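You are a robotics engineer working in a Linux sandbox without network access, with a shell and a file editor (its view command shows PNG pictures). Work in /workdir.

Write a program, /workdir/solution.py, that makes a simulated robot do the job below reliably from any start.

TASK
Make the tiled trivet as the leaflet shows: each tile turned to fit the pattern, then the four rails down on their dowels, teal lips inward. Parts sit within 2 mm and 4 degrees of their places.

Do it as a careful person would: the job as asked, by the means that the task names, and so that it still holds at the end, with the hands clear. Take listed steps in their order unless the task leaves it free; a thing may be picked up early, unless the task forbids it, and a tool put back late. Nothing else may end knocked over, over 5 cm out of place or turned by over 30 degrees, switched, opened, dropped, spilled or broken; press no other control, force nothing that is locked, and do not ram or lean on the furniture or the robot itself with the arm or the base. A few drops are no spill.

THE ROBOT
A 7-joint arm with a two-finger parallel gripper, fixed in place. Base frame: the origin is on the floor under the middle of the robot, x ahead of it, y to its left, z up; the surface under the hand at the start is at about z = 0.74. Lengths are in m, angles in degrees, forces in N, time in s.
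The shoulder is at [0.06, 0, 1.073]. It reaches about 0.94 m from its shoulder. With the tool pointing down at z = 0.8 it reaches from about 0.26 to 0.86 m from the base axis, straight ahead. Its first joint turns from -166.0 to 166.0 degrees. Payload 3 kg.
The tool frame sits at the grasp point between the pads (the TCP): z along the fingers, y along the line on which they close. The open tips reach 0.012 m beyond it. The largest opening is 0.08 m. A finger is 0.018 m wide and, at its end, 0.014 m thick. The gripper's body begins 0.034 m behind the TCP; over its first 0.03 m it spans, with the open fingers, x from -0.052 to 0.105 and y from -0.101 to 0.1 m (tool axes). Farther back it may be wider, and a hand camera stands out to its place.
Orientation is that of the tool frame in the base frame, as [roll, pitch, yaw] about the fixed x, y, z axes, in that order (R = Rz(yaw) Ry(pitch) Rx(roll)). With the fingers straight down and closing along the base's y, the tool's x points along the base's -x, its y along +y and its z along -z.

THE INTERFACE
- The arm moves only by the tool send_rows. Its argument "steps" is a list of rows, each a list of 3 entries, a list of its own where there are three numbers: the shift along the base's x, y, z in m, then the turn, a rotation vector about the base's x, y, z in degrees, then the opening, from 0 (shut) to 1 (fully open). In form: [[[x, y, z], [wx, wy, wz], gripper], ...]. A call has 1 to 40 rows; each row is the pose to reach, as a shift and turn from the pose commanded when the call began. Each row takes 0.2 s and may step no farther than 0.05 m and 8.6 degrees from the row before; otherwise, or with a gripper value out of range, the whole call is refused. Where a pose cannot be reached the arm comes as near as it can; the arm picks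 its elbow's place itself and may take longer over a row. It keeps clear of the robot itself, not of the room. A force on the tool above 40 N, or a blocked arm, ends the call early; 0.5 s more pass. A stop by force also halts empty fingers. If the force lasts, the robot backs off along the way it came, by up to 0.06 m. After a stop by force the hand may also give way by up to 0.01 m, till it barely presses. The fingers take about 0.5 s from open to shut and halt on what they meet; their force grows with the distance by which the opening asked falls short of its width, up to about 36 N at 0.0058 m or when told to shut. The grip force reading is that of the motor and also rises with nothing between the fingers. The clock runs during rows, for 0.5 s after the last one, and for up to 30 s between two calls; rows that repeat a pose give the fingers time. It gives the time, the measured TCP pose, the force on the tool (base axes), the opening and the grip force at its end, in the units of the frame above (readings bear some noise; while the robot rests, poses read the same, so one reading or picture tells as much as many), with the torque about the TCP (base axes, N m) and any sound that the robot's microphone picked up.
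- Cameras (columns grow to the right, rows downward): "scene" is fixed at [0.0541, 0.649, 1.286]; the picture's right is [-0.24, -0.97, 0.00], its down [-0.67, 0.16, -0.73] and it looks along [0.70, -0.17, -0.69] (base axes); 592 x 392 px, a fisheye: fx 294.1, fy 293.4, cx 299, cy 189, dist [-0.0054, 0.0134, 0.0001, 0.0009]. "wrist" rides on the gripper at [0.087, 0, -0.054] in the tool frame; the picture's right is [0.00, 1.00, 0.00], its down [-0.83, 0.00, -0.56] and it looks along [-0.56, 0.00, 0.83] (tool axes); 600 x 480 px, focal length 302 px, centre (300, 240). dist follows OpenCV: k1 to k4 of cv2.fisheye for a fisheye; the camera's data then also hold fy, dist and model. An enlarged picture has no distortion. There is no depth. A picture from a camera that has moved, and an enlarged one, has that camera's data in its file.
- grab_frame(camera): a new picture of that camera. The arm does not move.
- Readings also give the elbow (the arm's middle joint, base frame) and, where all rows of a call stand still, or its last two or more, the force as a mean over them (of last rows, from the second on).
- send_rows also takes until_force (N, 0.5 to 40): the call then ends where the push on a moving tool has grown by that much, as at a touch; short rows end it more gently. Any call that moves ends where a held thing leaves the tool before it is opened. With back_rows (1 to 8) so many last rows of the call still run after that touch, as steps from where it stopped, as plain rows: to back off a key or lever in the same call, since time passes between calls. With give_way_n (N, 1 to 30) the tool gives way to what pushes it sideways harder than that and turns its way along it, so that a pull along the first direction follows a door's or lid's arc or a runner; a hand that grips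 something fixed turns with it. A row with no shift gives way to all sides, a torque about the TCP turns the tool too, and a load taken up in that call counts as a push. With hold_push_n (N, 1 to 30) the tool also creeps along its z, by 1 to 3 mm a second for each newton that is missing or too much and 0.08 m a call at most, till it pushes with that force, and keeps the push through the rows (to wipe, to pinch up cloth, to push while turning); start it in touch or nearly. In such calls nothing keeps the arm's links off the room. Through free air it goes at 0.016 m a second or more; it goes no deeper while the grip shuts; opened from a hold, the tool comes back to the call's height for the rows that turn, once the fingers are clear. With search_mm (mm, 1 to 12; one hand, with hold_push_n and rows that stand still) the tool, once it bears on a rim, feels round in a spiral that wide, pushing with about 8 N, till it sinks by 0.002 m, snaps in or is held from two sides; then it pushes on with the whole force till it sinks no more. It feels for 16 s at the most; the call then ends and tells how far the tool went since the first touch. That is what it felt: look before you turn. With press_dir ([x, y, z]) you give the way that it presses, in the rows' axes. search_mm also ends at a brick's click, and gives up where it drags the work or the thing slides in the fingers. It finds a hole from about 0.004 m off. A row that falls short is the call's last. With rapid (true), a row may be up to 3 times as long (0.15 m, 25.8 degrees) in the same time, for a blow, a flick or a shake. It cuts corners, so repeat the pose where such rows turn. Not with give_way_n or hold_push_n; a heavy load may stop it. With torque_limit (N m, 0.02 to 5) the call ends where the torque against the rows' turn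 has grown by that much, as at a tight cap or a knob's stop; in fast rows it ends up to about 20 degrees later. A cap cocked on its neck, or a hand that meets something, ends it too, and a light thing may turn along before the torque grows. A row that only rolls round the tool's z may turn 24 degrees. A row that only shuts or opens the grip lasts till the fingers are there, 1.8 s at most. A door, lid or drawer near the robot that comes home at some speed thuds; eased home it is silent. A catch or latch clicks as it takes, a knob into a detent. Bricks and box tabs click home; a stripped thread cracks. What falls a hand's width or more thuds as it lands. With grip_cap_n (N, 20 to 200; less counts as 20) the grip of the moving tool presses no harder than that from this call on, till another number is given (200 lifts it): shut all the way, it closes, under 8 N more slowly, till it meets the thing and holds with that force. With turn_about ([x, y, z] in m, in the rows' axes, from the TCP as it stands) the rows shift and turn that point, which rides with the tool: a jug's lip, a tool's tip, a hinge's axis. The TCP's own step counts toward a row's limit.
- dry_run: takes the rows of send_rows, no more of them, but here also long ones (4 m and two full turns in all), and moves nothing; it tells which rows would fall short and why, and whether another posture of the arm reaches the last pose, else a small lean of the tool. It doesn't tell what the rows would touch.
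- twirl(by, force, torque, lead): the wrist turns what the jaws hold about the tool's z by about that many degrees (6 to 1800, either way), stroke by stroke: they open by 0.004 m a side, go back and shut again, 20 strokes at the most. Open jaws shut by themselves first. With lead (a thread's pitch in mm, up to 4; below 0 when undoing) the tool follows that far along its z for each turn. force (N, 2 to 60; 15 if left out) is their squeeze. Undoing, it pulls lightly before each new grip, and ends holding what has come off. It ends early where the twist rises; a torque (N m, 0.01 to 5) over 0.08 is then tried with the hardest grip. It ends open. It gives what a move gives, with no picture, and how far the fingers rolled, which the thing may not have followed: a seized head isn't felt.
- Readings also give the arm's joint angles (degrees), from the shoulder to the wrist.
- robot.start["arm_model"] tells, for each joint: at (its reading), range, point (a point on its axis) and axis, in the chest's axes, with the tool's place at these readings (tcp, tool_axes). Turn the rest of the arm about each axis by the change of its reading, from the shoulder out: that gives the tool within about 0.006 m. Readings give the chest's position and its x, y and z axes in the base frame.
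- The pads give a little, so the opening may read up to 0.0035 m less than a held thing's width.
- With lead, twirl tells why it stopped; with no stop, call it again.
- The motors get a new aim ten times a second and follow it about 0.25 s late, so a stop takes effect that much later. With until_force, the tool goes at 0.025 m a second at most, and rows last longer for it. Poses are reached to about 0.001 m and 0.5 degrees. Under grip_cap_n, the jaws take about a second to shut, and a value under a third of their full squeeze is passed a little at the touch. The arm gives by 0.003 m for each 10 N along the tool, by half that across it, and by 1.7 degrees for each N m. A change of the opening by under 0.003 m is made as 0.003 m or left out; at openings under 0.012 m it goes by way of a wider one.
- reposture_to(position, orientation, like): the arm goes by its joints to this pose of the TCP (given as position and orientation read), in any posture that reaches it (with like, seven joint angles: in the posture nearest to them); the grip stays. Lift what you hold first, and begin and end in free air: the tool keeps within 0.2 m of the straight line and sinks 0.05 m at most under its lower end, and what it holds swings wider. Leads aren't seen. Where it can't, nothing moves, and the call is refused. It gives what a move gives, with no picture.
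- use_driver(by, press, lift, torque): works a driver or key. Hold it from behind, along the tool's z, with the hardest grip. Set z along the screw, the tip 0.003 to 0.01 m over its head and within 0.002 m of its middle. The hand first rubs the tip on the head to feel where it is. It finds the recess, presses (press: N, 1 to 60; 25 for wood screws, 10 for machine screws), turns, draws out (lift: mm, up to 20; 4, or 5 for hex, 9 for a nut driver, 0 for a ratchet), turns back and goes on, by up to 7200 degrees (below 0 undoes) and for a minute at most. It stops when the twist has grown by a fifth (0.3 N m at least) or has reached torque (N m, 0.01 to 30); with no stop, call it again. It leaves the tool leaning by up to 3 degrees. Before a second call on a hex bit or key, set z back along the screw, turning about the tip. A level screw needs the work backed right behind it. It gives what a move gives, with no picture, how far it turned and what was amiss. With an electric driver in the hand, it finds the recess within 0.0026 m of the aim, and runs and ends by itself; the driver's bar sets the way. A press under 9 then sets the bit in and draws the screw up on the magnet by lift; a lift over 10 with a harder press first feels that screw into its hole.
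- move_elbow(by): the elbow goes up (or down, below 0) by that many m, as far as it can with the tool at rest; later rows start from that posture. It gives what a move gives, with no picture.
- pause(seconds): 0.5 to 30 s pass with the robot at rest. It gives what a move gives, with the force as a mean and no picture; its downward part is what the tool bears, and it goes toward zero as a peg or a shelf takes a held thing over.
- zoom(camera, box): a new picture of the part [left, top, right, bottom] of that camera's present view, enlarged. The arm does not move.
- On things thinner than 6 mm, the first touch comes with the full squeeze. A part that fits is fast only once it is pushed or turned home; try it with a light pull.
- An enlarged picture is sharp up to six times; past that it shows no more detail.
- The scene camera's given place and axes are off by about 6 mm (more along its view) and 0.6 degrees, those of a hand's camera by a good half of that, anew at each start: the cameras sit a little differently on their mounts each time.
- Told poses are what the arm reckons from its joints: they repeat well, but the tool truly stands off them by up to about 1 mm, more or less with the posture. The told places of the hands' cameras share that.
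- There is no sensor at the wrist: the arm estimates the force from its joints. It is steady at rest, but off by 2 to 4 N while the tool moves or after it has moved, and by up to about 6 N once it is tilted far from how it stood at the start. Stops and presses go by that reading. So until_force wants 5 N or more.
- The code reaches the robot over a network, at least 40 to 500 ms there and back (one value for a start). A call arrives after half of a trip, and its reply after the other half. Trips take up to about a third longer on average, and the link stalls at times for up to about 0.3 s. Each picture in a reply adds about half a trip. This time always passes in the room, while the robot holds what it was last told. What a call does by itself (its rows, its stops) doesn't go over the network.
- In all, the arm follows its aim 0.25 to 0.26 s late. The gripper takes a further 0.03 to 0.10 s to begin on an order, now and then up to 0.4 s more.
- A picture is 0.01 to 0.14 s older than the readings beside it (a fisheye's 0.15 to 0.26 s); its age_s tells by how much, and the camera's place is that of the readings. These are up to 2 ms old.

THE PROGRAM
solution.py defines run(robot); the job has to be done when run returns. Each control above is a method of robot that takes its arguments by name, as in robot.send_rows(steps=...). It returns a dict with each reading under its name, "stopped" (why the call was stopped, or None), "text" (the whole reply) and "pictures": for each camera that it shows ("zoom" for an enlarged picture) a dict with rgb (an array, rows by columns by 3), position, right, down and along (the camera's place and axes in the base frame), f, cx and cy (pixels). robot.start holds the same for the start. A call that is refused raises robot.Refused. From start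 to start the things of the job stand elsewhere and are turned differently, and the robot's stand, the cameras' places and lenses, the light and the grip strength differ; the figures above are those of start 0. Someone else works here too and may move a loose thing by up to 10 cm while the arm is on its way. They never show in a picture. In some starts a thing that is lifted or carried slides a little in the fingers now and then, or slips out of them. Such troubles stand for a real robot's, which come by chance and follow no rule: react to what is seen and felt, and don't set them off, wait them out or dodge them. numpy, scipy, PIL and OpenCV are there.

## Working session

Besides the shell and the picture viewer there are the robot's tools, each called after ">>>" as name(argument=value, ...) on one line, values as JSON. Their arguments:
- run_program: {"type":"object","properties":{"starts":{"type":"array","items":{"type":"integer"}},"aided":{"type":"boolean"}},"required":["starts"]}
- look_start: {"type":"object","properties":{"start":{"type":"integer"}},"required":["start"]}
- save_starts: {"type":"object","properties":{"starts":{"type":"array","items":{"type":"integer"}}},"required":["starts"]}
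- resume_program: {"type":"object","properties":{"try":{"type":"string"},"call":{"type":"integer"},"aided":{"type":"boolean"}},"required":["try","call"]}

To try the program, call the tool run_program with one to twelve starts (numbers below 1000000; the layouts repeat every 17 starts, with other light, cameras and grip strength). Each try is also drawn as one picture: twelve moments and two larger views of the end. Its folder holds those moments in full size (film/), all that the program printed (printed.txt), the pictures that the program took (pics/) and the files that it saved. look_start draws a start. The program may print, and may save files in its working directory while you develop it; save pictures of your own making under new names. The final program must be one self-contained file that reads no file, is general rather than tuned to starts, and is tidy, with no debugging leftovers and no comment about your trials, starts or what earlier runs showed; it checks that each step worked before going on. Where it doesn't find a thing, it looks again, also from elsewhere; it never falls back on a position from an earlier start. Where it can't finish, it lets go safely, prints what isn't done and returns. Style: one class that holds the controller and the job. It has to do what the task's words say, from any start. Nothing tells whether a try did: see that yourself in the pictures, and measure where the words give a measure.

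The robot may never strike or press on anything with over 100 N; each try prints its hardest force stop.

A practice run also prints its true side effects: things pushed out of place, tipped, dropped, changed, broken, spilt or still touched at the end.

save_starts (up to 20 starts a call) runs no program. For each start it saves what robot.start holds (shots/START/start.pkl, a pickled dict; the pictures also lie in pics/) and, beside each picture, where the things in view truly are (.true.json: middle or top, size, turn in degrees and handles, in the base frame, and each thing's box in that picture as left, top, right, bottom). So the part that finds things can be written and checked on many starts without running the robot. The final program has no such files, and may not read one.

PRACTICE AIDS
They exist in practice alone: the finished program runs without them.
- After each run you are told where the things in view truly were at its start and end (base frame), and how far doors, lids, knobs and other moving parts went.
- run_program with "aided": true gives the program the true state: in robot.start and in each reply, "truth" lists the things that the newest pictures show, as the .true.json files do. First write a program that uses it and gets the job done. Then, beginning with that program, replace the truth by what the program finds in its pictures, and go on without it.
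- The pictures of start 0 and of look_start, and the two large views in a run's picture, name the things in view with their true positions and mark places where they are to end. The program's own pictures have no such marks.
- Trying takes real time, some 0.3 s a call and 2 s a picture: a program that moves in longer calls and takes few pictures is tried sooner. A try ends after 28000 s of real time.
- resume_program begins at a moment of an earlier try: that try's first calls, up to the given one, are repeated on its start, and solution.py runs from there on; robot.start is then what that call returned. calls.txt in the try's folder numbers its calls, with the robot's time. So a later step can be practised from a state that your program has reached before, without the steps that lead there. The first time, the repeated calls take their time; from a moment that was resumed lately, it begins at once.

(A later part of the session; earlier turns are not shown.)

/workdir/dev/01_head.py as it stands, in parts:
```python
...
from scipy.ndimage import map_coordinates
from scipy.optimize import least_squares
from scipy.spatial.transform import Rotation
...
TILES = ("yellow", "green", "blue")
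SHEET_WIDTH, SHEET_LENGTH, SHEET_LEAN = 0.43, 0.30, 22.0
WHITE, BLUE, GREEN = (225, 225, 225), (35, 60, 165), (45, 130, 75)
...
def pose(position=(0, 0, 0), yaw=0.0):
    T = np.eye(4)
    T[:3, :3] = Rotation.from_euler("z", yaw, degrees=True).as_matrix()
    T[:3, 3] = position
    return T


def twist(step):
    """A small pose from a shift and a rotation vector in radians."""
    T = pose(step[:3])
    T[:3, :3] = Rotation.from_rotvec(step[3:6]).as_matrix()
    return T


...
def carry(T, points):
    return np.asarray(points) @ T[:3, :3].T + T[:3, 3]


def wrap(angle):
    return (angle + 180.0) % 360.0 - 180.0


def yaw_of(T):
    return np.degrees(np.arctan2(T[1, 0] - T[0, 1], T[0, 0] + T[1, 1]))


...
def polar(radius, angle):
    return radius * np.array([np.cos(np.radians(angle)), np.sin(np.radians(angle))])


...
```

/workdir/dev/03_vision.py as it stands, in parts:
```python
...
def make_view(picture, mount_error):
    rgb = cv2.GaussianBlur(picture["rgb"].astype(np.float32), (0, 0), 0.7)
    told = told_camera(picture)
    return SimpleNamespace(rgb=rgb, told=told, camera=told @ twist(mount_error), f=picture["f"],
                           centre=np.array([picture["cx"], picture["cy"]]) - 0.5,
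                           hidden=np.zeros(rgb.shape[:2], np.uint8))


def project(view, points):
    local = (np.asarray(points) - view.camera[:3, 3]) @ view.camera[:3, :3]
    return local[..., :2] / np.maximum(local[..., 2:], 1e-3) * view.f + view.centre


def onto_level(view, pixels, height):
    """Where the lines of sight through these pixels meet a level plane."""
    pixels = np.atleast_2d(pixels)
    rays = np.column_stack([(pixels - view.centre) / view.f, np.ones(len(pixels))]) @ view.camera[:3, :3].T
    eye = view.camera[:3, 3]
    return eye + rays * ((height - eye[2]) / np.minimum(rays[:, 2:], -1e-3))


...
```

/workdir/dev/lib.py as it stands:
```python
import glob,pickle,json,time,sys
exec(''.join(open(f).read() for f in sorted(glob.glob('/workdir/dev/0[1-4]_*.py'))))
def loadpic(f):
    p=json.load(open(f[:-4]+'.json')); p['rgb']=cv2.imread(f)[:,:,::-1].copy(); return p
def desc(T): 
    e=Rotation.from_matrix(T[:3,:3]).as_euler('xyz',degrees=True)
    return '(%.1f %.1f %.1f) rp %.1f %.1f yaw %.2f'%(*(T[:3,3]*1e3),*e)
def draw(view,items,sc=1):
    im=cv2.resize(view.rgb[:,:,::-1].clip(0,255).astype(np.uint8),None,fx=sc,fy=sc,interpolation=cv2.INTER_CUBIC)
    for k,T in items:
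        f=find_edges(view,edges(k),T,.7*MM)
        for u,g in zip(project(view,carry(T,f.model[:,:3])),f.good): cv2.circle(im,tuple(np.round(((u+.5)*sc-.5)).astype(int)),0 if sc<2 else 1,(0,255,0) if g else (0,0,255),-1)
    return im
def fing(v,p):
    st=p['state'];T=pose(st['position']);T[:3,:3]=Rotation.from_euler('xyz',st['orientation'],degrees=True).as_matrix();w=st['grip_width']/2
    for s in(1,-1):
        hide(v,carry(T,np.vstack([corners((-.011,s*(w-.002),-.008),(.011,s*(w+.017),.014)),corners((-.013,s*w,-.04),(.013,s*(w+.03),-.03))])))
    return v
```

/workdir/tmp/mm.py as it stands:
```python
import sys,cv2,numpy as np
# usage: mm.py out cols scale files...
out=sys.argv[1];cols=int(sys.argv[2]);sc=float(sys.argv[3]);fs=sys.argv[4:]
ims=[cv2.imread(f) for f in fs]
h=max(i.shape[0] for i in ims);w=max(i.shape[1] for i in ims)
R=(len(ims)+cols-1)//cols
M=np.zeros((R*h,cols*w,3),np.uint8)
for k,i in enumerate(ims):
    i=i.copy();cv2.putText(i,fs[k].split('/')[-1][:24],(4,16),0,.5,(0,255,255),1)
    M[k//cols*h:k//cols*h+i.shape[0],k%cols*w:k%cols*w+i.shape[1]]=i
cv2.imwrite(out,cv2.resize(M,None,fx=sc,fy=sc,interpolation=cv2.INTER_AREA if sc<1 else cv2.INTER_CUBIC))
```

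View /workdir/tmp/a.png

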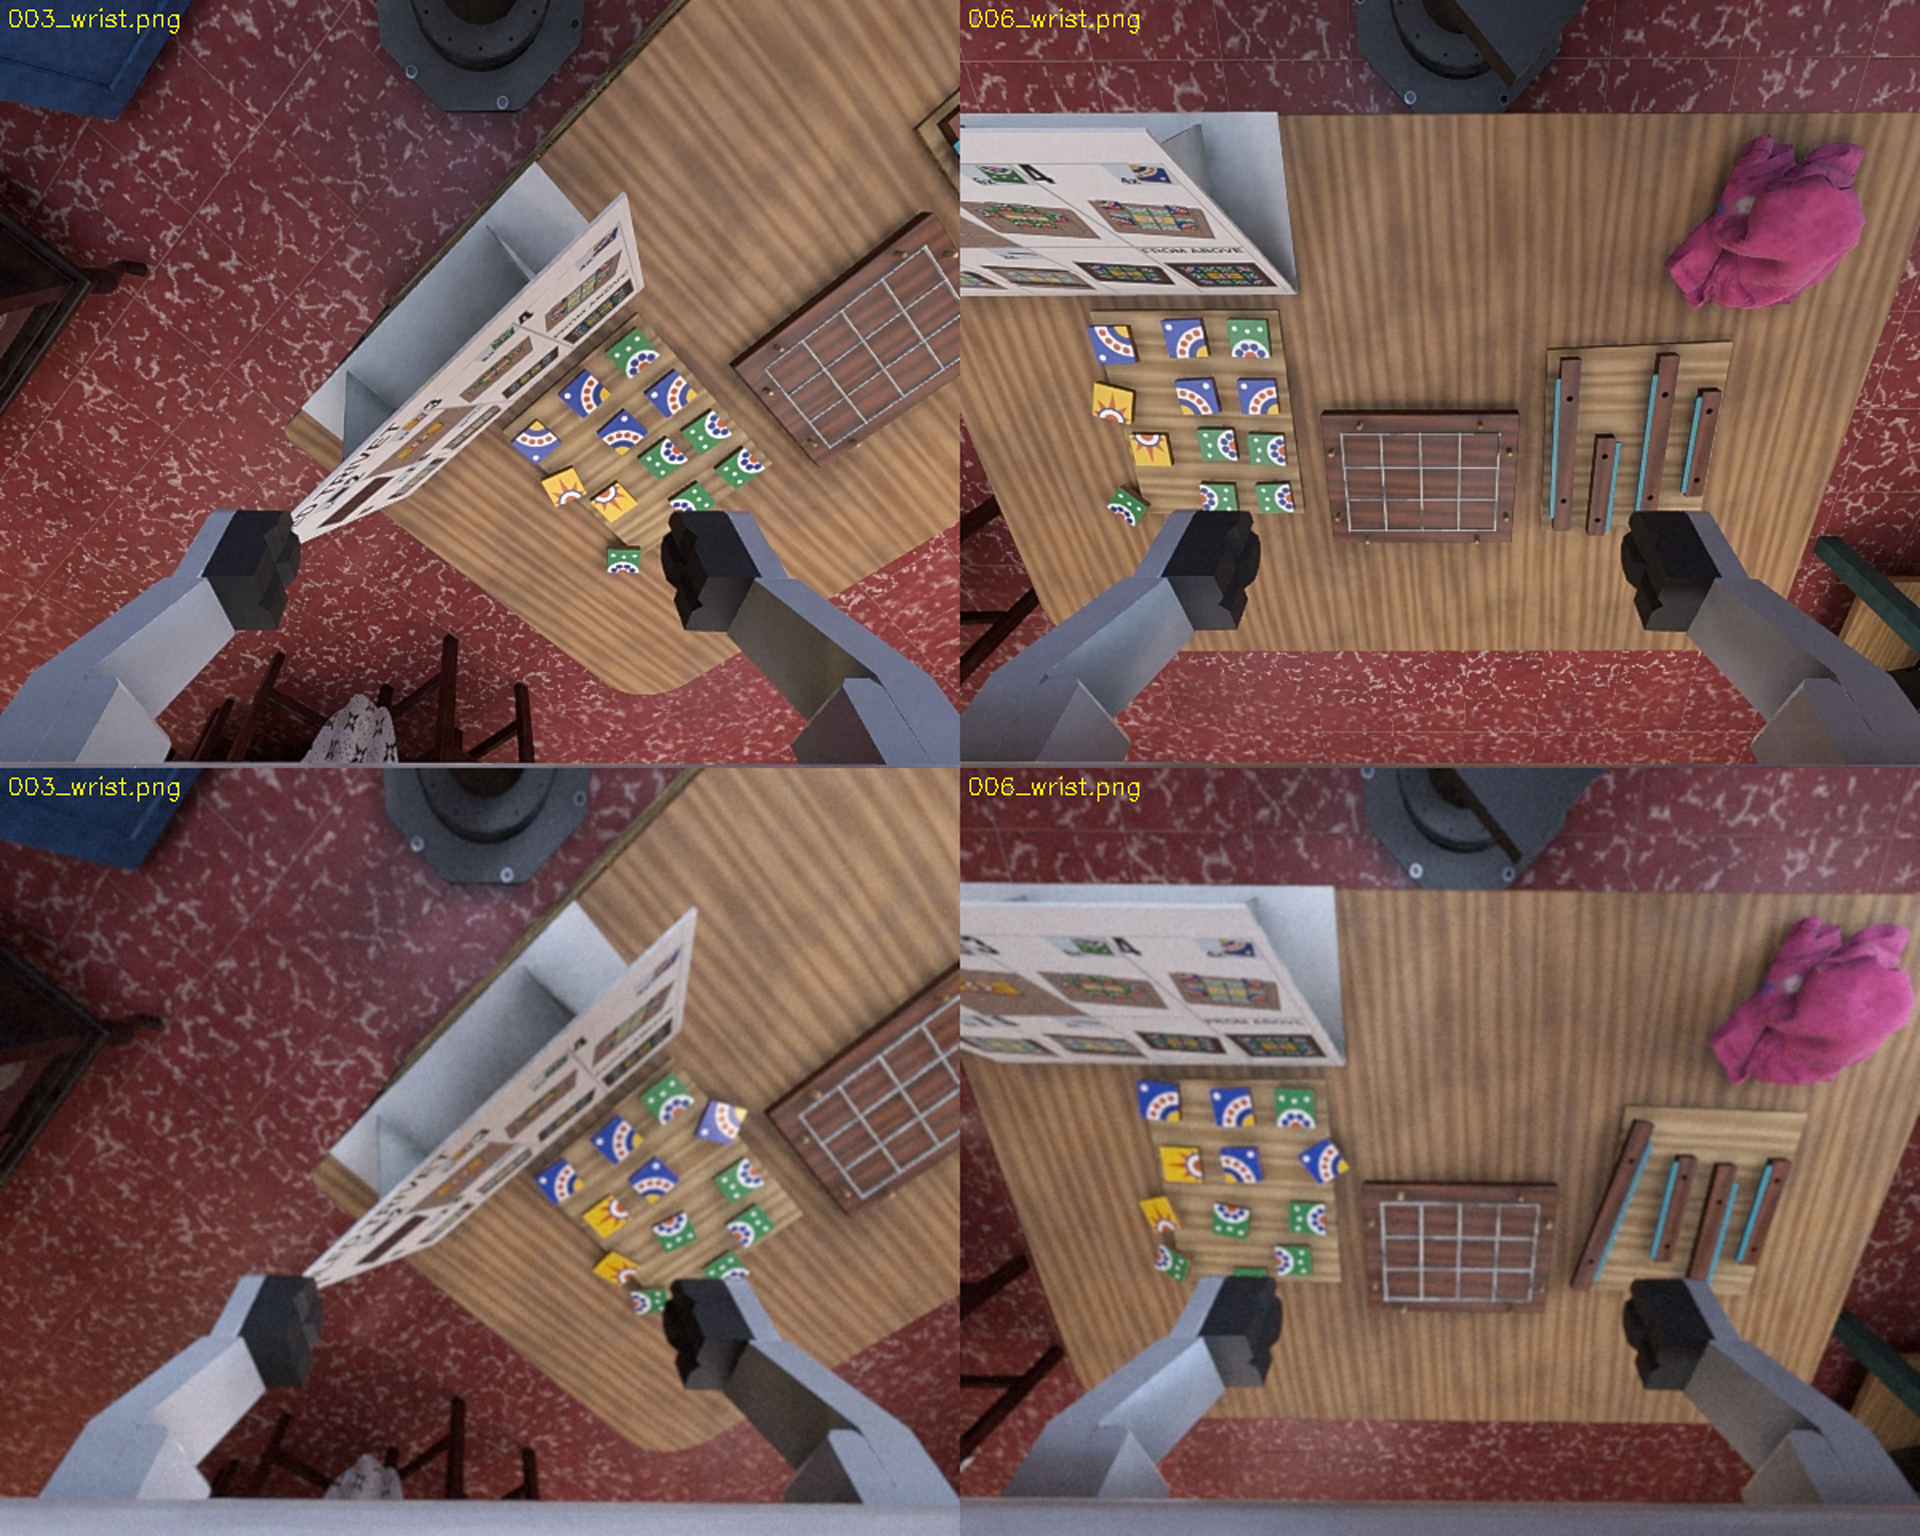

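```bash
cd /workdir; cat > tmp/t5.py <<'E'
exec(open('/workdir/dev/lib.py').read())
def ray(v,u):
    u=np.array(u)/1.6-.5+.3; d=v.camera[:3,:3]@np.r_[(u-v.centre)/v.f,1];return v.camera[:3,3],d/np.linalg.norm(d)
def tri(*rs):
    A=sum(np.eye(3)-np.outer(d,d) for o,d in rs);b=sum((np.eye(3)-np.outer(d,d))@o for o,d in rs);p=np.linalg.solve(A,b)
    return p,max(np.linalg.norm(np.cross(p-o,d)) for o,d in rs)
for s,P in [(26,dict(top=((626,193),(186,129)),foot=((644,287),(337,293)),back=((535,162),(317,113)),bl=(301,412))),(17,dict(top=((696,140),(287,134)),foot=((684,261),(383,296)),back=((577,133),(375,118)),bl=(329,388)))]:
    A,B=[make_view(loadpic(f'runs/006_start{s}/pics/00{k}_wrist.png'),np.zeros(6)) for k in(3,6)]
    R=pose(yaw=-45)[:3,:3]
    for k in('top','foot','back'):
        p,e=tri(ray(A,P[k][0]),ray(B,P[k][1]));print(s,k,p.round(3),(R@p).round(3),round(e,4))
    p=onto_level(A,np.array(P['bl'])/1.6,.742)[0];print('bl',(R@p).round(3))
E
python tmp/t5.py
```

```text
26 top [0.39  0.089 1.006] [ 0.339 -0.213  1.006] 0.0008
26 foot [0.496 0.195 0.748] [ 0.489 -0.213  0.748] 0.0016
26 back [0.362 0.061 0.744] [ 0.299 -0.213  0.744] 0.0008
bl [ 0.303 -0.637  0.742]
17 top [0.357 0.128 0.992] [ 0.343 -0.162  0.992] 0.0038
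17 foot [0.464 0.234 0.743] [ 0.493 -0.162  0.743] 0.0033
17 back [0.328 0.102 0.728] [ 0.304 -0.16   0.728] 0.0046
bl [ 0.306 -0.585  0.742]
```

```bash
cd /workdir; grep -n -i -A6 "dry\|short" runs/00[345]*/printed.txt | cut -c1-700 | head -50; python - <<'E'
import pickle
d=pickle.load(open('shots/13/start.pkl','rb'));print(d['arm_model']);print(d['text'][:900])
E
ls runs/007_start13/film
```

```text
runs/005_start13/printed.txt:6:{'name': 'short rail', 'centre': [0.64, 0.366, 0.756], 'size': [0.159, 0.031, 0.015], 'yaw': 175.0, 'tilt': 0, 'foot_top_z': [0.749, 0.763]}
runs/005_start13/printed.txt:7:{'name': 'short rail', 'centre': [0.65, 0.486, 0.756], 'size': [0.159, 0.031, 0.015], 'yaw': 175.0, 'tilt': 0, 'foot_top_z': [0.749, 0.763]}
runs/005_start13/printed.txt-8-go [0.7409 0.08   0.9226] err [-9.3 -2.1  6.9] [ 0.08 -1.2   0.04] None [9.4, 65.3, -11.1, 34.4, 12.1, 113.6, 3.2] F [-0.7, 2.7, -1.7] w 0.0801 0.0 t 8.3 real 5.4
runs/005_start13/printed.txt-9-shot B0_34 (480, 600, 3) 301.5 300.0 240.0 real 1.7
runs/005_start13/printed.txt-10-shot Bz1 (480, 600, 3) 904.6 600.0 600.0 real 1.3
runs/005_start13/printed.txt-11-shot Bz2 (480, 600, 3) 904.6 0.0 600.0 real 1.4
runs/005_start13/printed.txt-12-go [0.652  0.08   0.9005] err [-9.4 -1.9  7.7] [-0.2 -0.7 -0.1] None [17.5, 19.1, -10.0, 119.4, 4.5, 41.2, 4.8] F [1.3, 1.8, -1.0] w 0.0801 0.1 t 11.1 real 2.9
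runs/005_start13/printed.txt-13-shot B0_0 (480, 600, 3) 301.5 300.0 240.0 real 2.9
{'at': [11.76, -20.72, -46.64, 144.23, -19.1, 51.91, -20.92], 'range': [[-164.0, 164.0], [-99.0, 99.0], [-164.0, 164.0], [6.0, 174.0], [-164.0, 164.0], [-33.0, 179.0], [-209.0, 119.0]], 'point': [[0.06, 0.0, 0.0], [0.06, 0.0, 0.0], [-0.0494, -0.0228, 0.2956], [0.0147, -0.0707, 0.3156], [0.3322, -0.221, 0.14], [0.3322, -0.221, 0.14], [0.4144, -0.2524, 0.033]], 'axis': [[0.0, 0.0, 1.0], [-0.2038, 0.979, 0.0], [-0.3463, -0.0721, 0.9353], [0.5258, 0.8108, 0.2572], [0.7351, -0.281, -0.617], [0.3569, 0.9341, -0.0003], [-0.0002, -0.0002, -1.0]], 'slides': [False, False, False, False, False, False, False], 'tcp': [0.4144, -0.2524, -0.067], 'tool_axes': [[-1.0, -0.0003, 0.0002], [-0.0003, 1.0, -0.0002], [-0.0002, -0.0002, -1.0]]}
time: 0.0
position: [0.4146, -0.2524, 1.0059]
orientation: [-180.0, 0.0, 180.0]
ft_force: [0.0, 0.0, 0.0]
moment: [0.0, 0.0, 0.0]
grip_width: 0.0801
gripper_force: 0.1
joint angles: [11.8, -20.7, -46.6, 144.2, -19.1, 51.9, -20.9]
elbow: [0.0149, -0.0711, 1.3891]
chest position: [-0.0001, -0.0001, 1.0732]
chest axes: [[1.0, 0.0, 0.0], [0.0, 1.0, 0.0], [0.0, 0.0, 1.0]]
00_0s.png
01_8s.png
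02_19s.png
03_25s.png
04_31s.png
05_37s.png
06_48s.png
07_54s.png
08_60s.png
09_65s.png
10_80s.png
11_82s.png
```

```bash
cd /workdir; cat > tmp/reach.py <<'E'
exec(open('/workdir/dev/lib.py').read())
S=np.array([.06,0,1.073])
def lay(s):
    f=glob.glob(f'shots/{s}/**/*wrist.true.json',recursive=True)+glob.glob(f'shots/{s}/**/*scene.true.json',recursive=True)
    d={}
    for x in f:
        for t in json.load(open(x))['things']: d[tuple(t['centre'])]=t
    return list(d.values())
def frame(th):
    P=np.array([t['centre'][:2] for t in th if 'tile' in t['name']]);R=np.array([t['centre'][:2] for t in th if 'rail' in t['name']])
    yaw=45 if P[:,1].mean()>0 else 0
    Q=P@pose(yaw=yaw)[:2,:2]
    G=np.array([[i*.078,-j*.078] for i in range(4) for j in range(3)])
    best=max(((np.sum(np.linalg.norm((Q-o)[:,None]-G,axis=2).min(1)<.012),tuple(o)) for q in Q for o in q-G))
    o=np.array(best[1]);D=(Q-o)[:,None]-G;n=np.linalg.norm(D,axis=2);m=n.min(1)<.012
    o=o+D[np.arange(len(Q)),n.argmin(1)][m].mean(0)
    return yaw,o,best[0]
if __name__=='__main__':
  for s in [*range(15),16]:
    th=lay(s);yaw,o,n=frame(th);R=pose(yaw=yaw)[:2,:2]
    far=sorted([(round(float(np.linalg.norm(np.array(t['centre'][:2])-S[:2])),3),round(float(wrap(4*(t['yaw']-np.degrees(np.arctan2(t['centre'][1],t['centre'][0]-.06))))/4)),t['tilt'],t['centre'][2]) for t in th if 'tile' in t['name']])[::-1]
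    print(s,len(th),yaw,(o-S[:2]@R).round(3),n,[f for f in far if f[0]>.785],'rails',[round(float(np.linalg.norm(np.array(t['centre'][:2])-S[:2])),3) for t in th if 'rail' in t['name']])
E
python tmp/reach.py
```

```text
0 16 45 [ 0.5   -0.185] 5 [(0.827, 4, 14, 0.753), (0.812, 19, 0, 0.754)] rails [0.679, 0.789, 0.707, 0.769]
1 16 0 [ 0.436 -0.232] 10 [(0.879, 18, 0, 0.745)] rails [0.603, 0.635, 0.616, 0.658]
2 16 0 [ 0.433 -0.227] 7 [(0.808, 24, 12, 0.75)] rails [0.631, 0.656, 0.641, 0.676]
3 16 0 [ 0.433 -0.127] 9 [] rails [0.649, 0.712, 0.678, 0.748]
4 16 45 [ 0.501 -0.085] 8 [(0.865, -44, 0, 0.745)] rails [0.729, 0.796, 0.761, 0.834]
5 16 0 [ 0.437 -0.206] 10 [(0.846, -37, 0, 0.745)] rails [0.582, 0.664, 0.63, 0.7]
6 16 0 [ 0.433 -0.227] 8 [(0.793, 4, 0, 0.754)] rails [0.631, 0.651, 0.638, 0.669]
7 16 0 [ 0.433 -0.227] 8 [(0.824, -13, 16, 0.752)] rails [0.616, 0.651, 0.63, 0.675]
8 16 0 [ 0.433 -0.177] 7 [(0.81, 13, 0, 0.745)] rails [0.624, 0.697, 0.669, 0.796]
9 16 45 [ 0.501 -0.234] 8 [(0.874, -9, 10, 0.751), (0.798, 21, 0, 0.754)] rails [0.678, 0.712, 0.751, 0.735]
10 16 45 [ 0.502 -0.144] 10 [(0.819, -44, 11, 0.751)] rails [0.769, 0.759, 0.742, 0.779]
11 16 0 [ 0.433 -0.227] 7 [(0.823, -33, 11, 0.751)] rails [0.623, 0.657, 0.638, 0.655]
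12 16 0 [ 0.433 -0.277] 10 [(0.844, 6, 9, 0.75)] rails [0.594, 0.646, 0.618, 0.657]
13 16 0 [ 0.433 -0.128] 9 [] rails [0.651, 0.724, 0.686, 0.764]
14 16 45 [ 0.501 -0.234] 8 [(0.869, 25, 0, 0.754), (0.798, 21, 0, 0.754)] rails [0.655, 0.709, 0.679, 0.742]
16 16 45 [ 0.501 -0.134] 9 [(0.824, -20, 14, 0.753)] rails [0.689, 0.738, 0.711, 0.808]
```

View /workdir/runs/007_start13/film/02_19s.png

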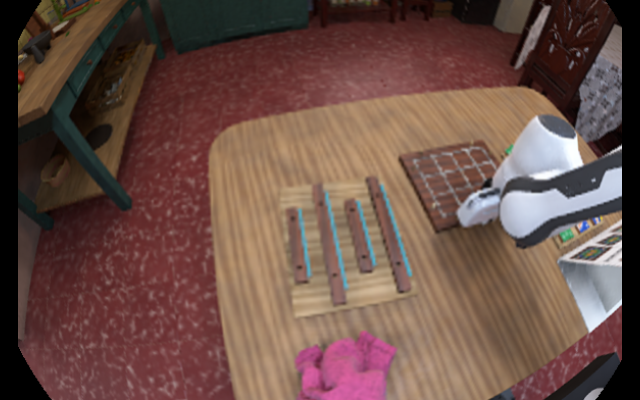

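```bash
cd /workdir; python tmp/mm.py tmp/a.png 3 1 runs/007_start13/film/0[5-9]* runs/005_start13/film/0[2357]*
```

```text
(no output)
```

View /workdir/tmp/a.png

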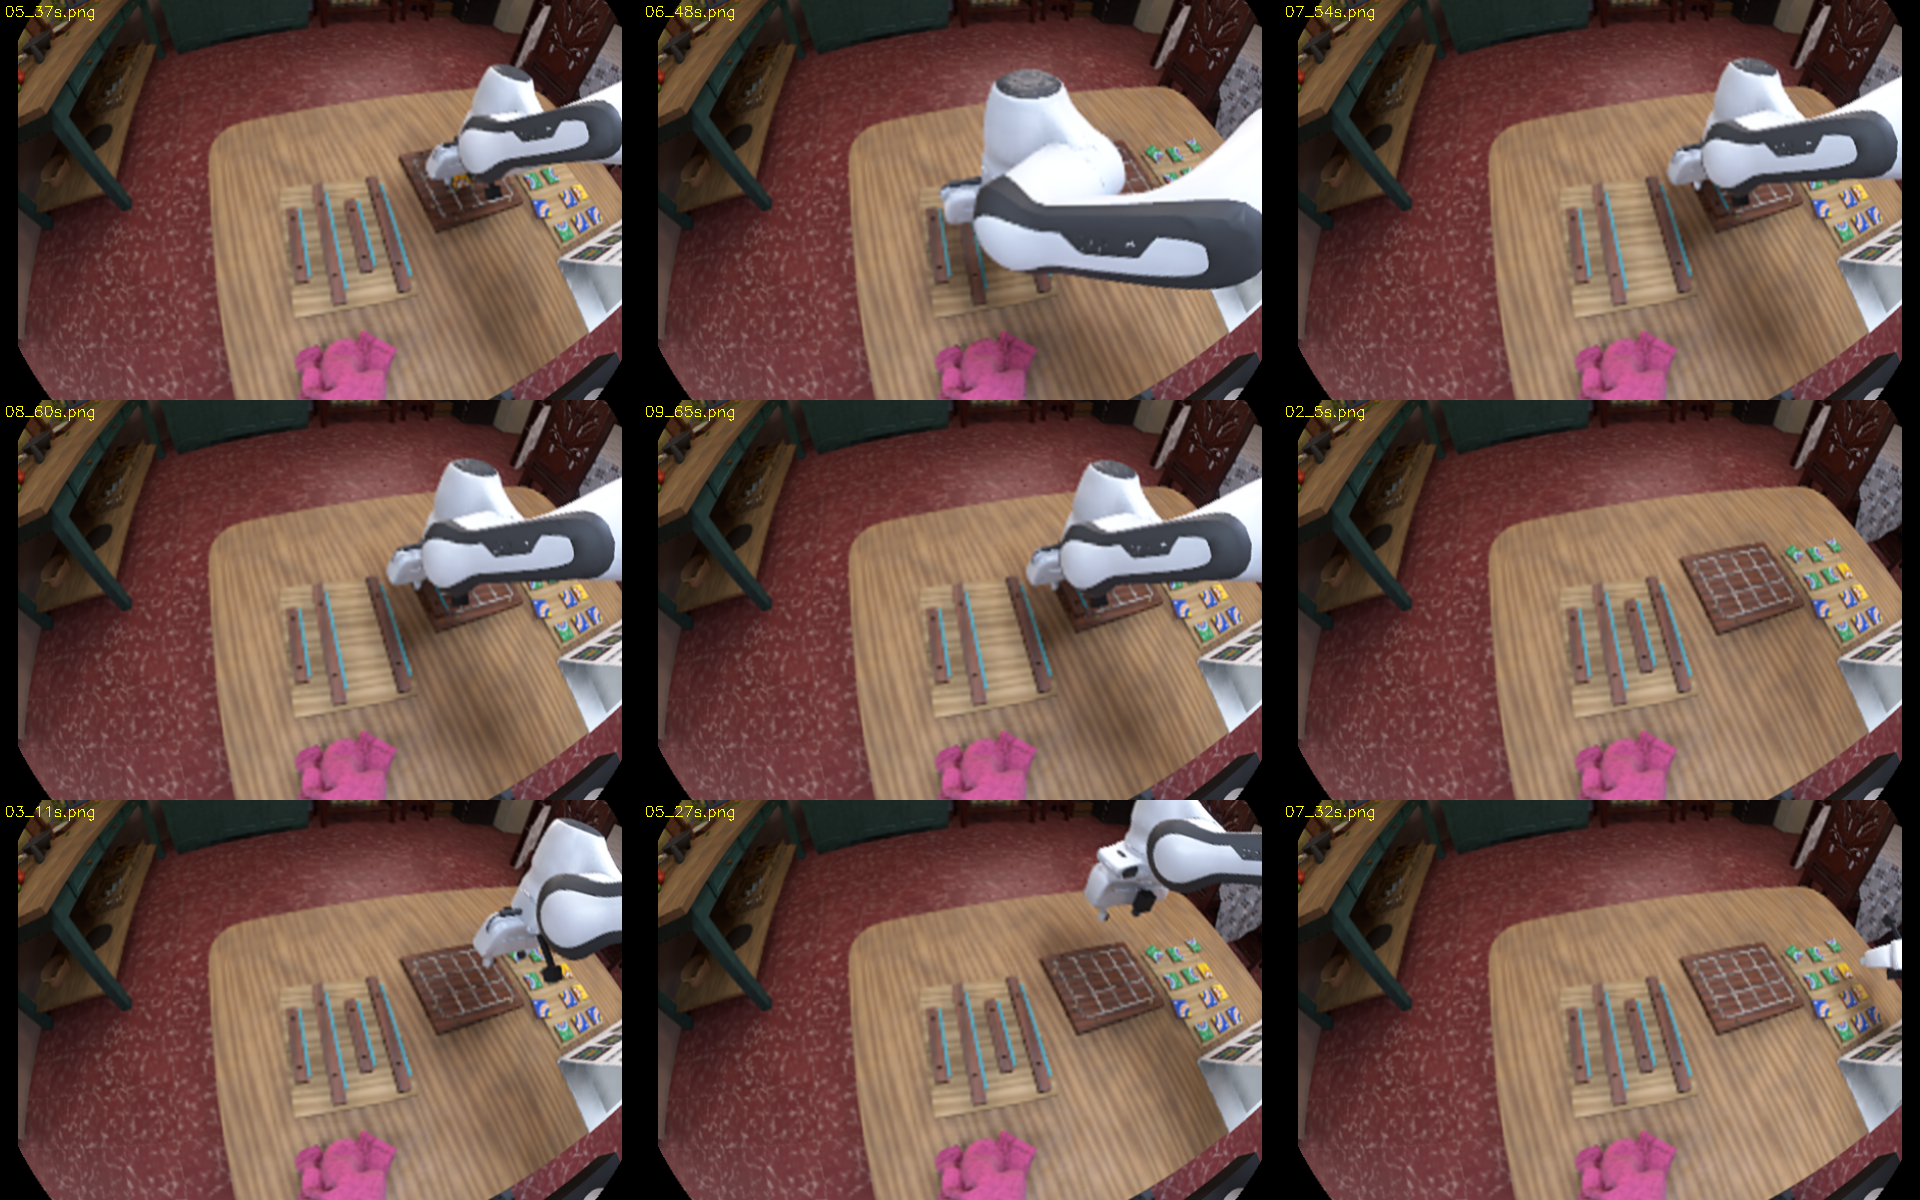

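```bash
cd /workdir
cat > tmp/reach2.py <<'E'
exec(open('/workdir/tmp/reach.py').read().split("if __name__")[0])
DOWN=np.diag([-1.,1,-1,1])
def unit(v): return v/np.linalg.norm(v)
def arm(T):
    a=T[:3,2];head=T[:3,3]-.207*a;d=head-S;u=unit(d-a*(d@a));w=head-.088*u;line=w-S;L=np.linalg.norm(line);line/=L
    lift=-unit(a-line*(a@line));b=np.arccos(np.clip((.3266**2+L*L-.3928**2)/(2*.3266*L),-1,1));e=S+.3266*(np.cos(b)*line+np.sin(b)*lift)
    n=np.cross(lift,line)
    sp=[(e+n*k,.06) for k in(-.06,0,.06)]+[(e+(w-e)*k,.055) for k in np.linspace(.15,1,6)]+[(e+(S-e)*k+lift*.04,.06) for k in(.3,.6)]
    return L,e,sp
def boxd(T,lo,hi,P):
    Q=(P-T[:3,3])@T[:3,:3];q=np.maximum(lo-Q,Q-hi);return np.linalg.norm(np.maximum(q,0),axis=1)+np.minimum(q.max(1),0)
for s in [*range(15),16]:
    th=lay(s);yaw,o,n=frame(th);F=pose(yaw=yaw)@pose((o[0]-.053,o[1]+.065,.744));sheet=F@twist([0,0,0,0,-np.radians(30),0])
    for t in th:
        c=np.array(t['centre']);D=np.linalg.norm(c[:2]-S[:2])
        if 'tile' not in t['name'] or D<.8: continue
        res=[]
        for k in range(4):
          for tilt in range(0,46,5):
            for off in(0,.006,.012):
                T=pose(c+[0,0,.005],t['yaw']+90*k)@pose((off,0,0))@DOWN@twist([0,0,0,0,np.radians(tilt),0]);T[2,3]+=.012*np.cos(np.radians(tilt))+.009*np.sin(np.radians(tilt))-(.0045+.0035*min(tilt/30,1))
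                L,e,sp=arm(T)
                if L>.7165: continue
                cl=(boxd(sheet,np.array([-.004,-.424,0]),np.array([0,0,.30]),np.array([p for p,r in sp]))-[r for p,r in sp]).min()
                res.append((round(cl,3),tilt,off,k,round(L,3),round(e[2],3)))
        res=[tuple(map(float,r)) for r in res]
        print(s,round(D,3),'best clear',max(res) if res else None,'least tilt',min([r for r in res if r[0]>.01],key=lambda r:(r[1],r[4]),default=None))
E
python tmp/reach2.py
```

```text
0 0.827 best clear (0.044, 20.0, 0.012, 2.0, 0.677, 1.127) least tilt (0.025, 10.0, 0.012, 2.0, 0.703, 1.095)
0 0.812 best clear (0.059, 20.0, 0.012, 1.0, 0.666, 1.142) least tilt (0.033, 5.0, 0.012, 1.0, 0.704, 1.097)
1 0.879 best clear (-0.027, 35.0, 0.012, 1.0, 0.708, 1.045) least tilt None
2 0.808 best clear (0.105, 45.0, 0.012, 1.0, 0.692, 1.064) least tilt (0.038, 5.0, 0.012, 2.0, 0.702, 1.1)
4 0.865 best clear (0.002, 45.0, 0.012, 3.0, 0.709, 1.03) least tilt None
5 0.846 best clear (0.119, 45.0, 0.012, 0.0, 0.681, 1.067) least tilt (0.051, 20.0, 0.012, 0.0, 0.711, 1.061)
7 0.824 best clear (0.082, 30.0, 0.012, 3.0, 0.658, 1.135) least tilt (0.04, 10.0, 0.012, 3.0, 0.701, 1.099)
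8 0.81 best clear (0.084, 25.0, 0.012, 0.0, 0.654, 1.144) least tilt (0.056, 5.0, 0.012, 0.0, 0.703, 1.096)
9 0.874 best clear (-0.003, 35.0, 0.012, 1.0, 0.699, 1.069) least tilt None
10 0.819 best clear (0.047, 25.0, 0.012, 2.0, 0.682, 1.113) least tilt (0.017, 10.0, 0.012, 2.0, 0.708, 1.084)
11 0.823 best clear (0.105, 45.0, 0.012, 3.0, 0.654, 1.096) least tilt (0.035, 10.0, 0.012, 3.0, 0.706, 1.086)
12 0.844 best clear (0.044, 30.0, 0.012, 1.0, 0.676, 1.112) least tilt (0.015, 15.0, 0.012, 1.0, 0.707, 1.079)
14 0.869 best clear (-0.014, 35.0, 0.012, 0.0, 0.699, 1.069) least tilt None
16 0.824 best clear (0.058, 25.0, 0.012, 2.0, 0.668, 1.131) least tilt (0.033, 10.0, 0.012, 2.0, 0.702, 1.096)
```

```bash
cd /workdir; python - <<'E'
import re
s=open('dev/01_head.py').read()
s=s.replace("SHEET_WIDTH, SHEET_LENGTH, SHEET_LEAN = 0.43, 0.30, 22.0","SHEET_WIDTH, SHEET_LENGTH, SHEET_LEAN, STAND_DEPTH = 0.424, 0.302, 30.0, 0.19")
s=s.replace("from scipy.optimize import least_squares","from scipy.optimize import least_squares, minimize")
open('dev/01_head.py','w').write(s)
E
cat > tmp/t6.py <<'E'
exec(open('/workdir/dev/lib.py').read())
SHEET=twist([0,0,0.004,0,-np.radians(SHEET_LEAN),0])
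def find_leaflet(views, table):
    half=SHEET_WIDTH/2
    faces=[carry(SHEET,[[0,-half,0],[0,half,0],[0,half,SHEET_LENGTH],[0,-half,SHEET_LENGTH]]),
           np.array([[0,-half,.003],[0,half,.003],[-STAND_DEPTH,half,.003],[-STAND_DEPTH,-half,.003]])]
    maps=[];seeds=[]
    for view in views:
        top=view.rgb.max(2);sat=1-view.rgb.min(2)/np.maximum(top,1)
        paper=np.clip((0.22-sat)/0.08,-1,1)
        paper[top<70]=-1
        paper=cv2.morphologyEx(cv2.morphologyEx(paper,cv2.MORPH_OPEN,np.ones((3,3))),cv2.MORPH_CLOSE,np.ones((15,15)))
        paper[view.hidden>0]=0
        maps.append(cv2.resize(paper,None,fx=.5,fy=.5,interpolation=cv2.INTER_AREA))
        lump=cv2.blur(paper,(81,81));r,c=np.unravel_index(lump.argmax(),lump.shape)
        if lump.max()>0: seeds.append(onto_level(view,[c,r],table+.1)[0])
    def misfit(x):
        T=pose((x[0],x[1],table),x[2]*200);tot=0
        for view,paper in zip(views,maps):
            m=np.zeros(paper.shape,np.uint8)
            for f in faces: cv2.fillConvexPoly(m,np.clip((project(view,carry(T,f))-.5)*8,-1e5,1e5).astype(np.int32),1,shift=4)
            tot-=paper[m>0].sum()
        return tot
    starts=[np.r_[s[:2]+polar(.08,a),a/200] for s in seeds for a in range(0,360,20)]
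    starts=sorted(starts,key=misfit)[:6]
    def run(x,size): return minimize(misfit,x,method='Nelder-Mead',options=dict(initial_simplex=x+size*np.vstack([np.zeros(3),np.eye(3)]),xatol=5e-4,fatol=2))
    R=[run(x,.04) for x in starts];print([round(r.fun) for r in R])
    best=run(min(R,key=lambda r:r.fun).x,.015)
    return pose((*best.x[:2],table),best.x[2]*200),best.fun,maps,faces
ims=[]
for s in(17,18,19,21,23,26):
    L=pickle.load(open(f'runs/006_start{s}/log.pkl','rb'));V=[fing(make_view(p,np.zeros(6)),p) for p in L];t=time.time()
    T,sc,maps,faces=find_leaflet(V,.74);yaw=45 if yaw_of(T)>20 else 0
    print(s,desc(T),sc,time.time()-t,'corner',(pose(yaw=-yaw)@T@[0,.212,0,1]-pose(yaw=-yaw)@[.06,0,0,1]).round(3))
    for v,m in zip(V,maps):
        im=v.rgb[:,:,::-1].astype(np.uint8).copy()
        for f in faces: cv2.polylines(im,[project(v,carry(T,f)).round().astype(np.int32)],True,(0,255,0))
        cv2.imwrite(f'tmp/l{s}_{len(ims)}.png',im);ims.append(f'tmp/l{s}_{len(ims)}.png')
import os;os.system('python tmp/mm.py tmp/a.png 4 .8 '+' '.join(ims)+';rm tmp/l[12]*.png')
E
python tmp/t6.py
```

```text
[-8209, -8235, -12182, -8240, -12189, -12174]
17 (610.6 82.5 740.0) rp 0.0 0.0 yaw 44.63 -12189.2607421875 0.40529799461364746 corner [ 0.449 -0.119  0.74   0.   ]
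[-6416, -5292, -6643, -6401, -5262, -5291]
18 (227.0 -150.1 740.0) rp 0.0 0.0 yaw 83.05 -6646.20166015625 0.3609278202056885 corner [-0.119 -0.057  0.74   0.   ]
[-6180, -5215, -6177, -5221, -6109, -5183]
19 (225.4 -346.0 740.0) rp 0.0 0.0 yaw 161.78 -6180.27099609375 0.33170104026794434 corner [-0.317 -0.457  0.74   0.   ]
[-10526, -13385, -10531, -10570, -13417, -10536]
21 (538.3 149.8 740.0) rp 0.0 0.0 yaw 44.81 -13436.162109375 0.3986196517944336 corner [ 0.445 -0.02   0.74   0.   ]
[-6126, -4994, -5764, -4993, -6124, -6797]
23 (439.7 -376.5 740.0) rp 0.0 0.0 yaw -0.33 -6797.25634765625 0.29046177864074707 corner [ 0.381 -0.165  0.74   0.   ]
[-7640, -7637, -11132, -11134, -7616, -7330]
26 (646.2 44.8 740.0) rp 0.0 0.0 yaw 45.03 -11133.763671875 0.4224214553833008 corner [ 0.446 -0.171  0.74   0.   ]
```

View /workdir/tmp/a.png

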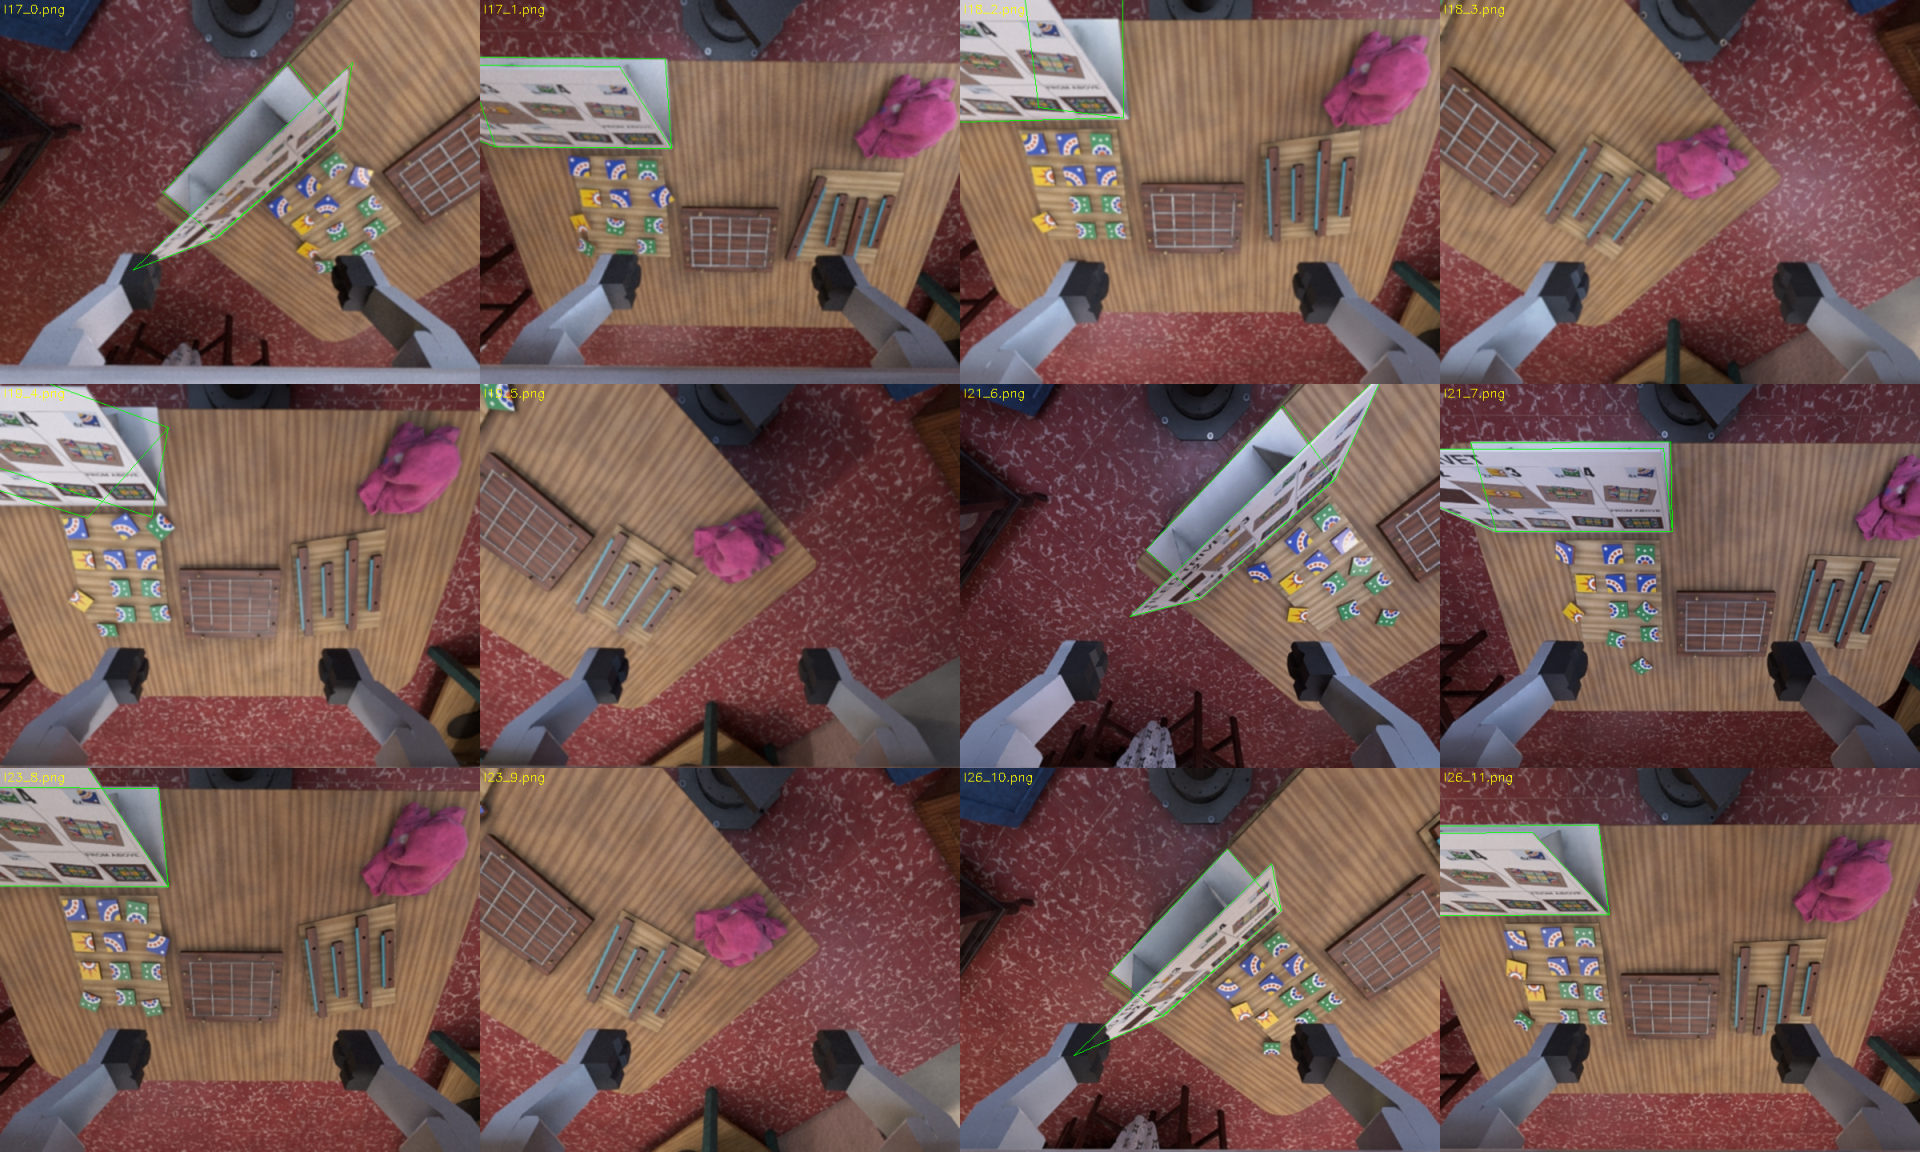

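```bash
cd /workdir; cat > tmp/reach3.py <<'E'
exec(open('/workdir/tmp/reach2.py').read().split("for s in [*range")[0])
def arm2(T,phi):
    a=T[:3,2];head=T[:3,3]-.207*a;d=head-S;u0=unit(d-a*(d@a));u=u0*np.cos(phi)+np.cross(a,u0)*np.sin(phi);w=head-.088*u;line=w-S;L=np.linalg.norm(line);line/=L
    if L>.7165: return
    n6=np.cross(a,u);beta=np.arccos((.3928**2+L*L-.3266**2)/(2*.3928*L));g=beta+np.arctan2(.0825,.384)
    e1=unit(UP-line*line[2]);e2=np.cross(line,e1)
    A,B,C=e1@n6,e2@n6,(line@n6)/np.tan(g)
    if abs(C)>np.hypot(A,B): return
    for sg in(1,-1):
        sw=np.arctan2(B,A)+sg*np.arccos(C/np.hypot(A,B));lift=e1*np.cos(sw)+e2*np.sin(sw)
        if lift[2]<0: continue
        f=np.cos(g)*line-np.sin(g)*lift;e=w-.3928*(np.cos(beta)*line-np.sin(beta)*lift);n=np.cross(lift,line)
        b=np.arccos((.3266**2+L*L-.3928**2)/(2*.3266*L))+np.arctan2(.0825,.316);up=np.cos(b)*line+np.sin(b)*lift
        sp=[]
        for k in np.linspace(0,1,4):
            for side in(-.056,0,.056):
                sp+=[((e+n*side)*(1-k)+k*(w-.28*f),.056),((e+n*side)*(1-k)+k*(S+.22*up),.056)]
        sp+=[(w-f*k,.056) for k in(0,.07,.14,.21)]
        yield L,e,sp,np.degrees(np.arcsin(lift@e2))
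for s in [1,4,9,14]:
    th=lay(s);yaw,o,n=frame(th);F=pose(yaw=yaw)@pose((o[0]-.053,o[1]+.065,.744));sheet=F@twist([0,0,0,0,-np.radians(30),0])
    for t in th:
        c=np.array(t['centre']);D=np.linalg.norm(c[:2]-S[:2])
        if 'tile' not in t['name'] or D<.85: continue
        print(s,t,'table frame rel shoulder',((c-S)@pose(yaw=yaw)[:3,:3]).round(3),'top corner',((carry(sheet,[0,0,.3])-S)@pose(yaw=yaw)[:3,:3]).round(3))
        for off in(.012,.019):
          res=[]
          for k in range(4):
            for tilt in range(15,51,5):
              for phi in np.radians(np.arange(-40,41,5)):
                T=pose(c+[0,0,.005],t['yaw']+90*k)@pose((off,0,0))@DOWN@twist([0,0,0,0,np.radians(tilt),0]);T[2,3]+=.012*np.cos(np.radians(tilt))+.009*np.sin(np.radians(tilt))-(.0045+.0035*min(tilt/30,1))
                for L,e,sp,sw in arm2(T,phi):
                    cl=(boxd(sheet,np.array([-.004,-.424,0]),np.array([0,0,.30]),np.array([p for p,r in sp]))-[r for p,r in sp]).min()
                    res.append(tuple(map(float,(round(cl,3),tilt,k,round(np.degrees(phi)),round(sw),round(L,3),round(e[2],3)))))
          print('  off',off,'best',max(res),'planar',max(r for r in res if r[3]==0),'upright',max([r for r in res if abs(r[4])<12],default=None))
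E
python tmp/reach3.py
```

```text
1 {'name': 'green tile', 'centre': [0.86, -0.365, 0.745], 'size': [0.048, 0.048, 0.01], 'yaw': 83.0, 'tilt': 0, 'foot_top_z': [0.74, 0.75], 'box': [355, 226, 378, 245]} table frame rel shoulder [ 0.8   -0.365 -0.328] top corner [ 0.233 -0.167 -0.069]
  off 0.012 best (0.073, 50.0, 1.0, 30.0, -74.0, 0.706, 1.0) planar (-0.021, 35.0, 1.0, 0.0, 16.0, 0.708, 1.045) upright (0.011, 45.0, 1.0, 30.0, -4.0, 0.708, 1.046)
  off 0.019 best (0.086, 50.0, 1.0, 30.0, -78.0, 0.699, 0.998) planar (-0.01, 35.0, 1.0, 0.0, 16.0, 0.702, 1.06) upright (0.025, 45.0, 1.0, 35.0, -8.0, 0.704, 1.057)
4 {'name': 'green tile', 'centre': [0.748, 0.525, 0.745], 'size': [0.048, 0.048, 0.01], 'yaw': -97.0, 'tilt': 0, 'foot_top_z': [0.74, 0.75], 'box': [145, 283, 167, 305]} table frame rel shoulder [ 0.858 -0.115 -0.328] top corner [ 0.298 -0.02  -0.069]
  off 0.012 best (0.021, 50.0, 3.0, 15.0, -78.0, 0.709, 0.988) planar (0.013, 50.0, 3.0, 0.0, -51.0, 0.706, 1.024) upright (-0.005, 50.0, 3.0, -20.0, -6.0, 0.711, 1.046)
  off 0.019 best (0.034, 50.0, 3.0, 20.0, -88.0, 0.707, 0.975) planar (0.025, 50.0, 3.0, 0.0, -51.0, 0.702, 1.031) upright (0.001, 45.0, 3.0, -20.0, 0.0, 0.709, 1.056)
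9 {'name': 'green tile', 'centre': [0.907, 0.215, 0.751], 'size': [0.048, 0.048, 0.01], 'yaw': 95.0, 'tilt': 10, 'foot_top_z': [0.74, 0.761], 'box': [384, 82, 404, 94]} table frame rel shoulder [ 0.751 -0.447 -0.322] top corner [ 0.298 -0.169 -0.069]
  off 0.012 best (0.046, 45.0, 1.0, 40.0, -86.0, 0.704, 0.978) planar (0.013, 40.0, 1.0, 0.0, -12.0, 0.694, 1.069) upright (0.012, 40.0, 1.0, -5.0, -9.0, 0.694, 1.07)
  off 0.019 best (0.034, 35.0, 1.0, 30.0, -51.0, 0.701, 1.036) planar (0.024, 35.0, 1.0, 0.0, -9.0, 0.692, 1.081) upright (0.024, 35.0, 1.0, 0.0, -9.0, 0.692, 1.081)
14 {'name': 'green tile', 'centre': [0.894, 0.244, 0.754], 'size': [0.048, 0.048, 0.01], 'yaw': -139.0, 'tilt': 0, 'foot_top_z': [0.749, 0.759], 'box': [345, 103, 365, 117]} table frame rel shoulder [ 0.762 -0.417 -0.319] top corner [ 0.298 -0.169 -0.069]
  off 0.012 best (0.048, 50.0, 0.0, 25.0, -81.0, 0.694, 1.002) planar (-0.002, 35.0, 0.0, 0.0, 22.0, 0.699, 1.069) upright (0.018, 40.0, 0.0, 25.0, -3.0, 0.701, 1.075)
  off 0.019 best (0.056, 50.0, 0.0, 25.0, -84.0, 0.688, 1.0) planar (0.008, 35.0, 0.0, 0.0, 22.0, 0.693, 1.079) upright (0.028, 45.0, 0.0, 35.0, -3.0, 0.696, 1.085)
```

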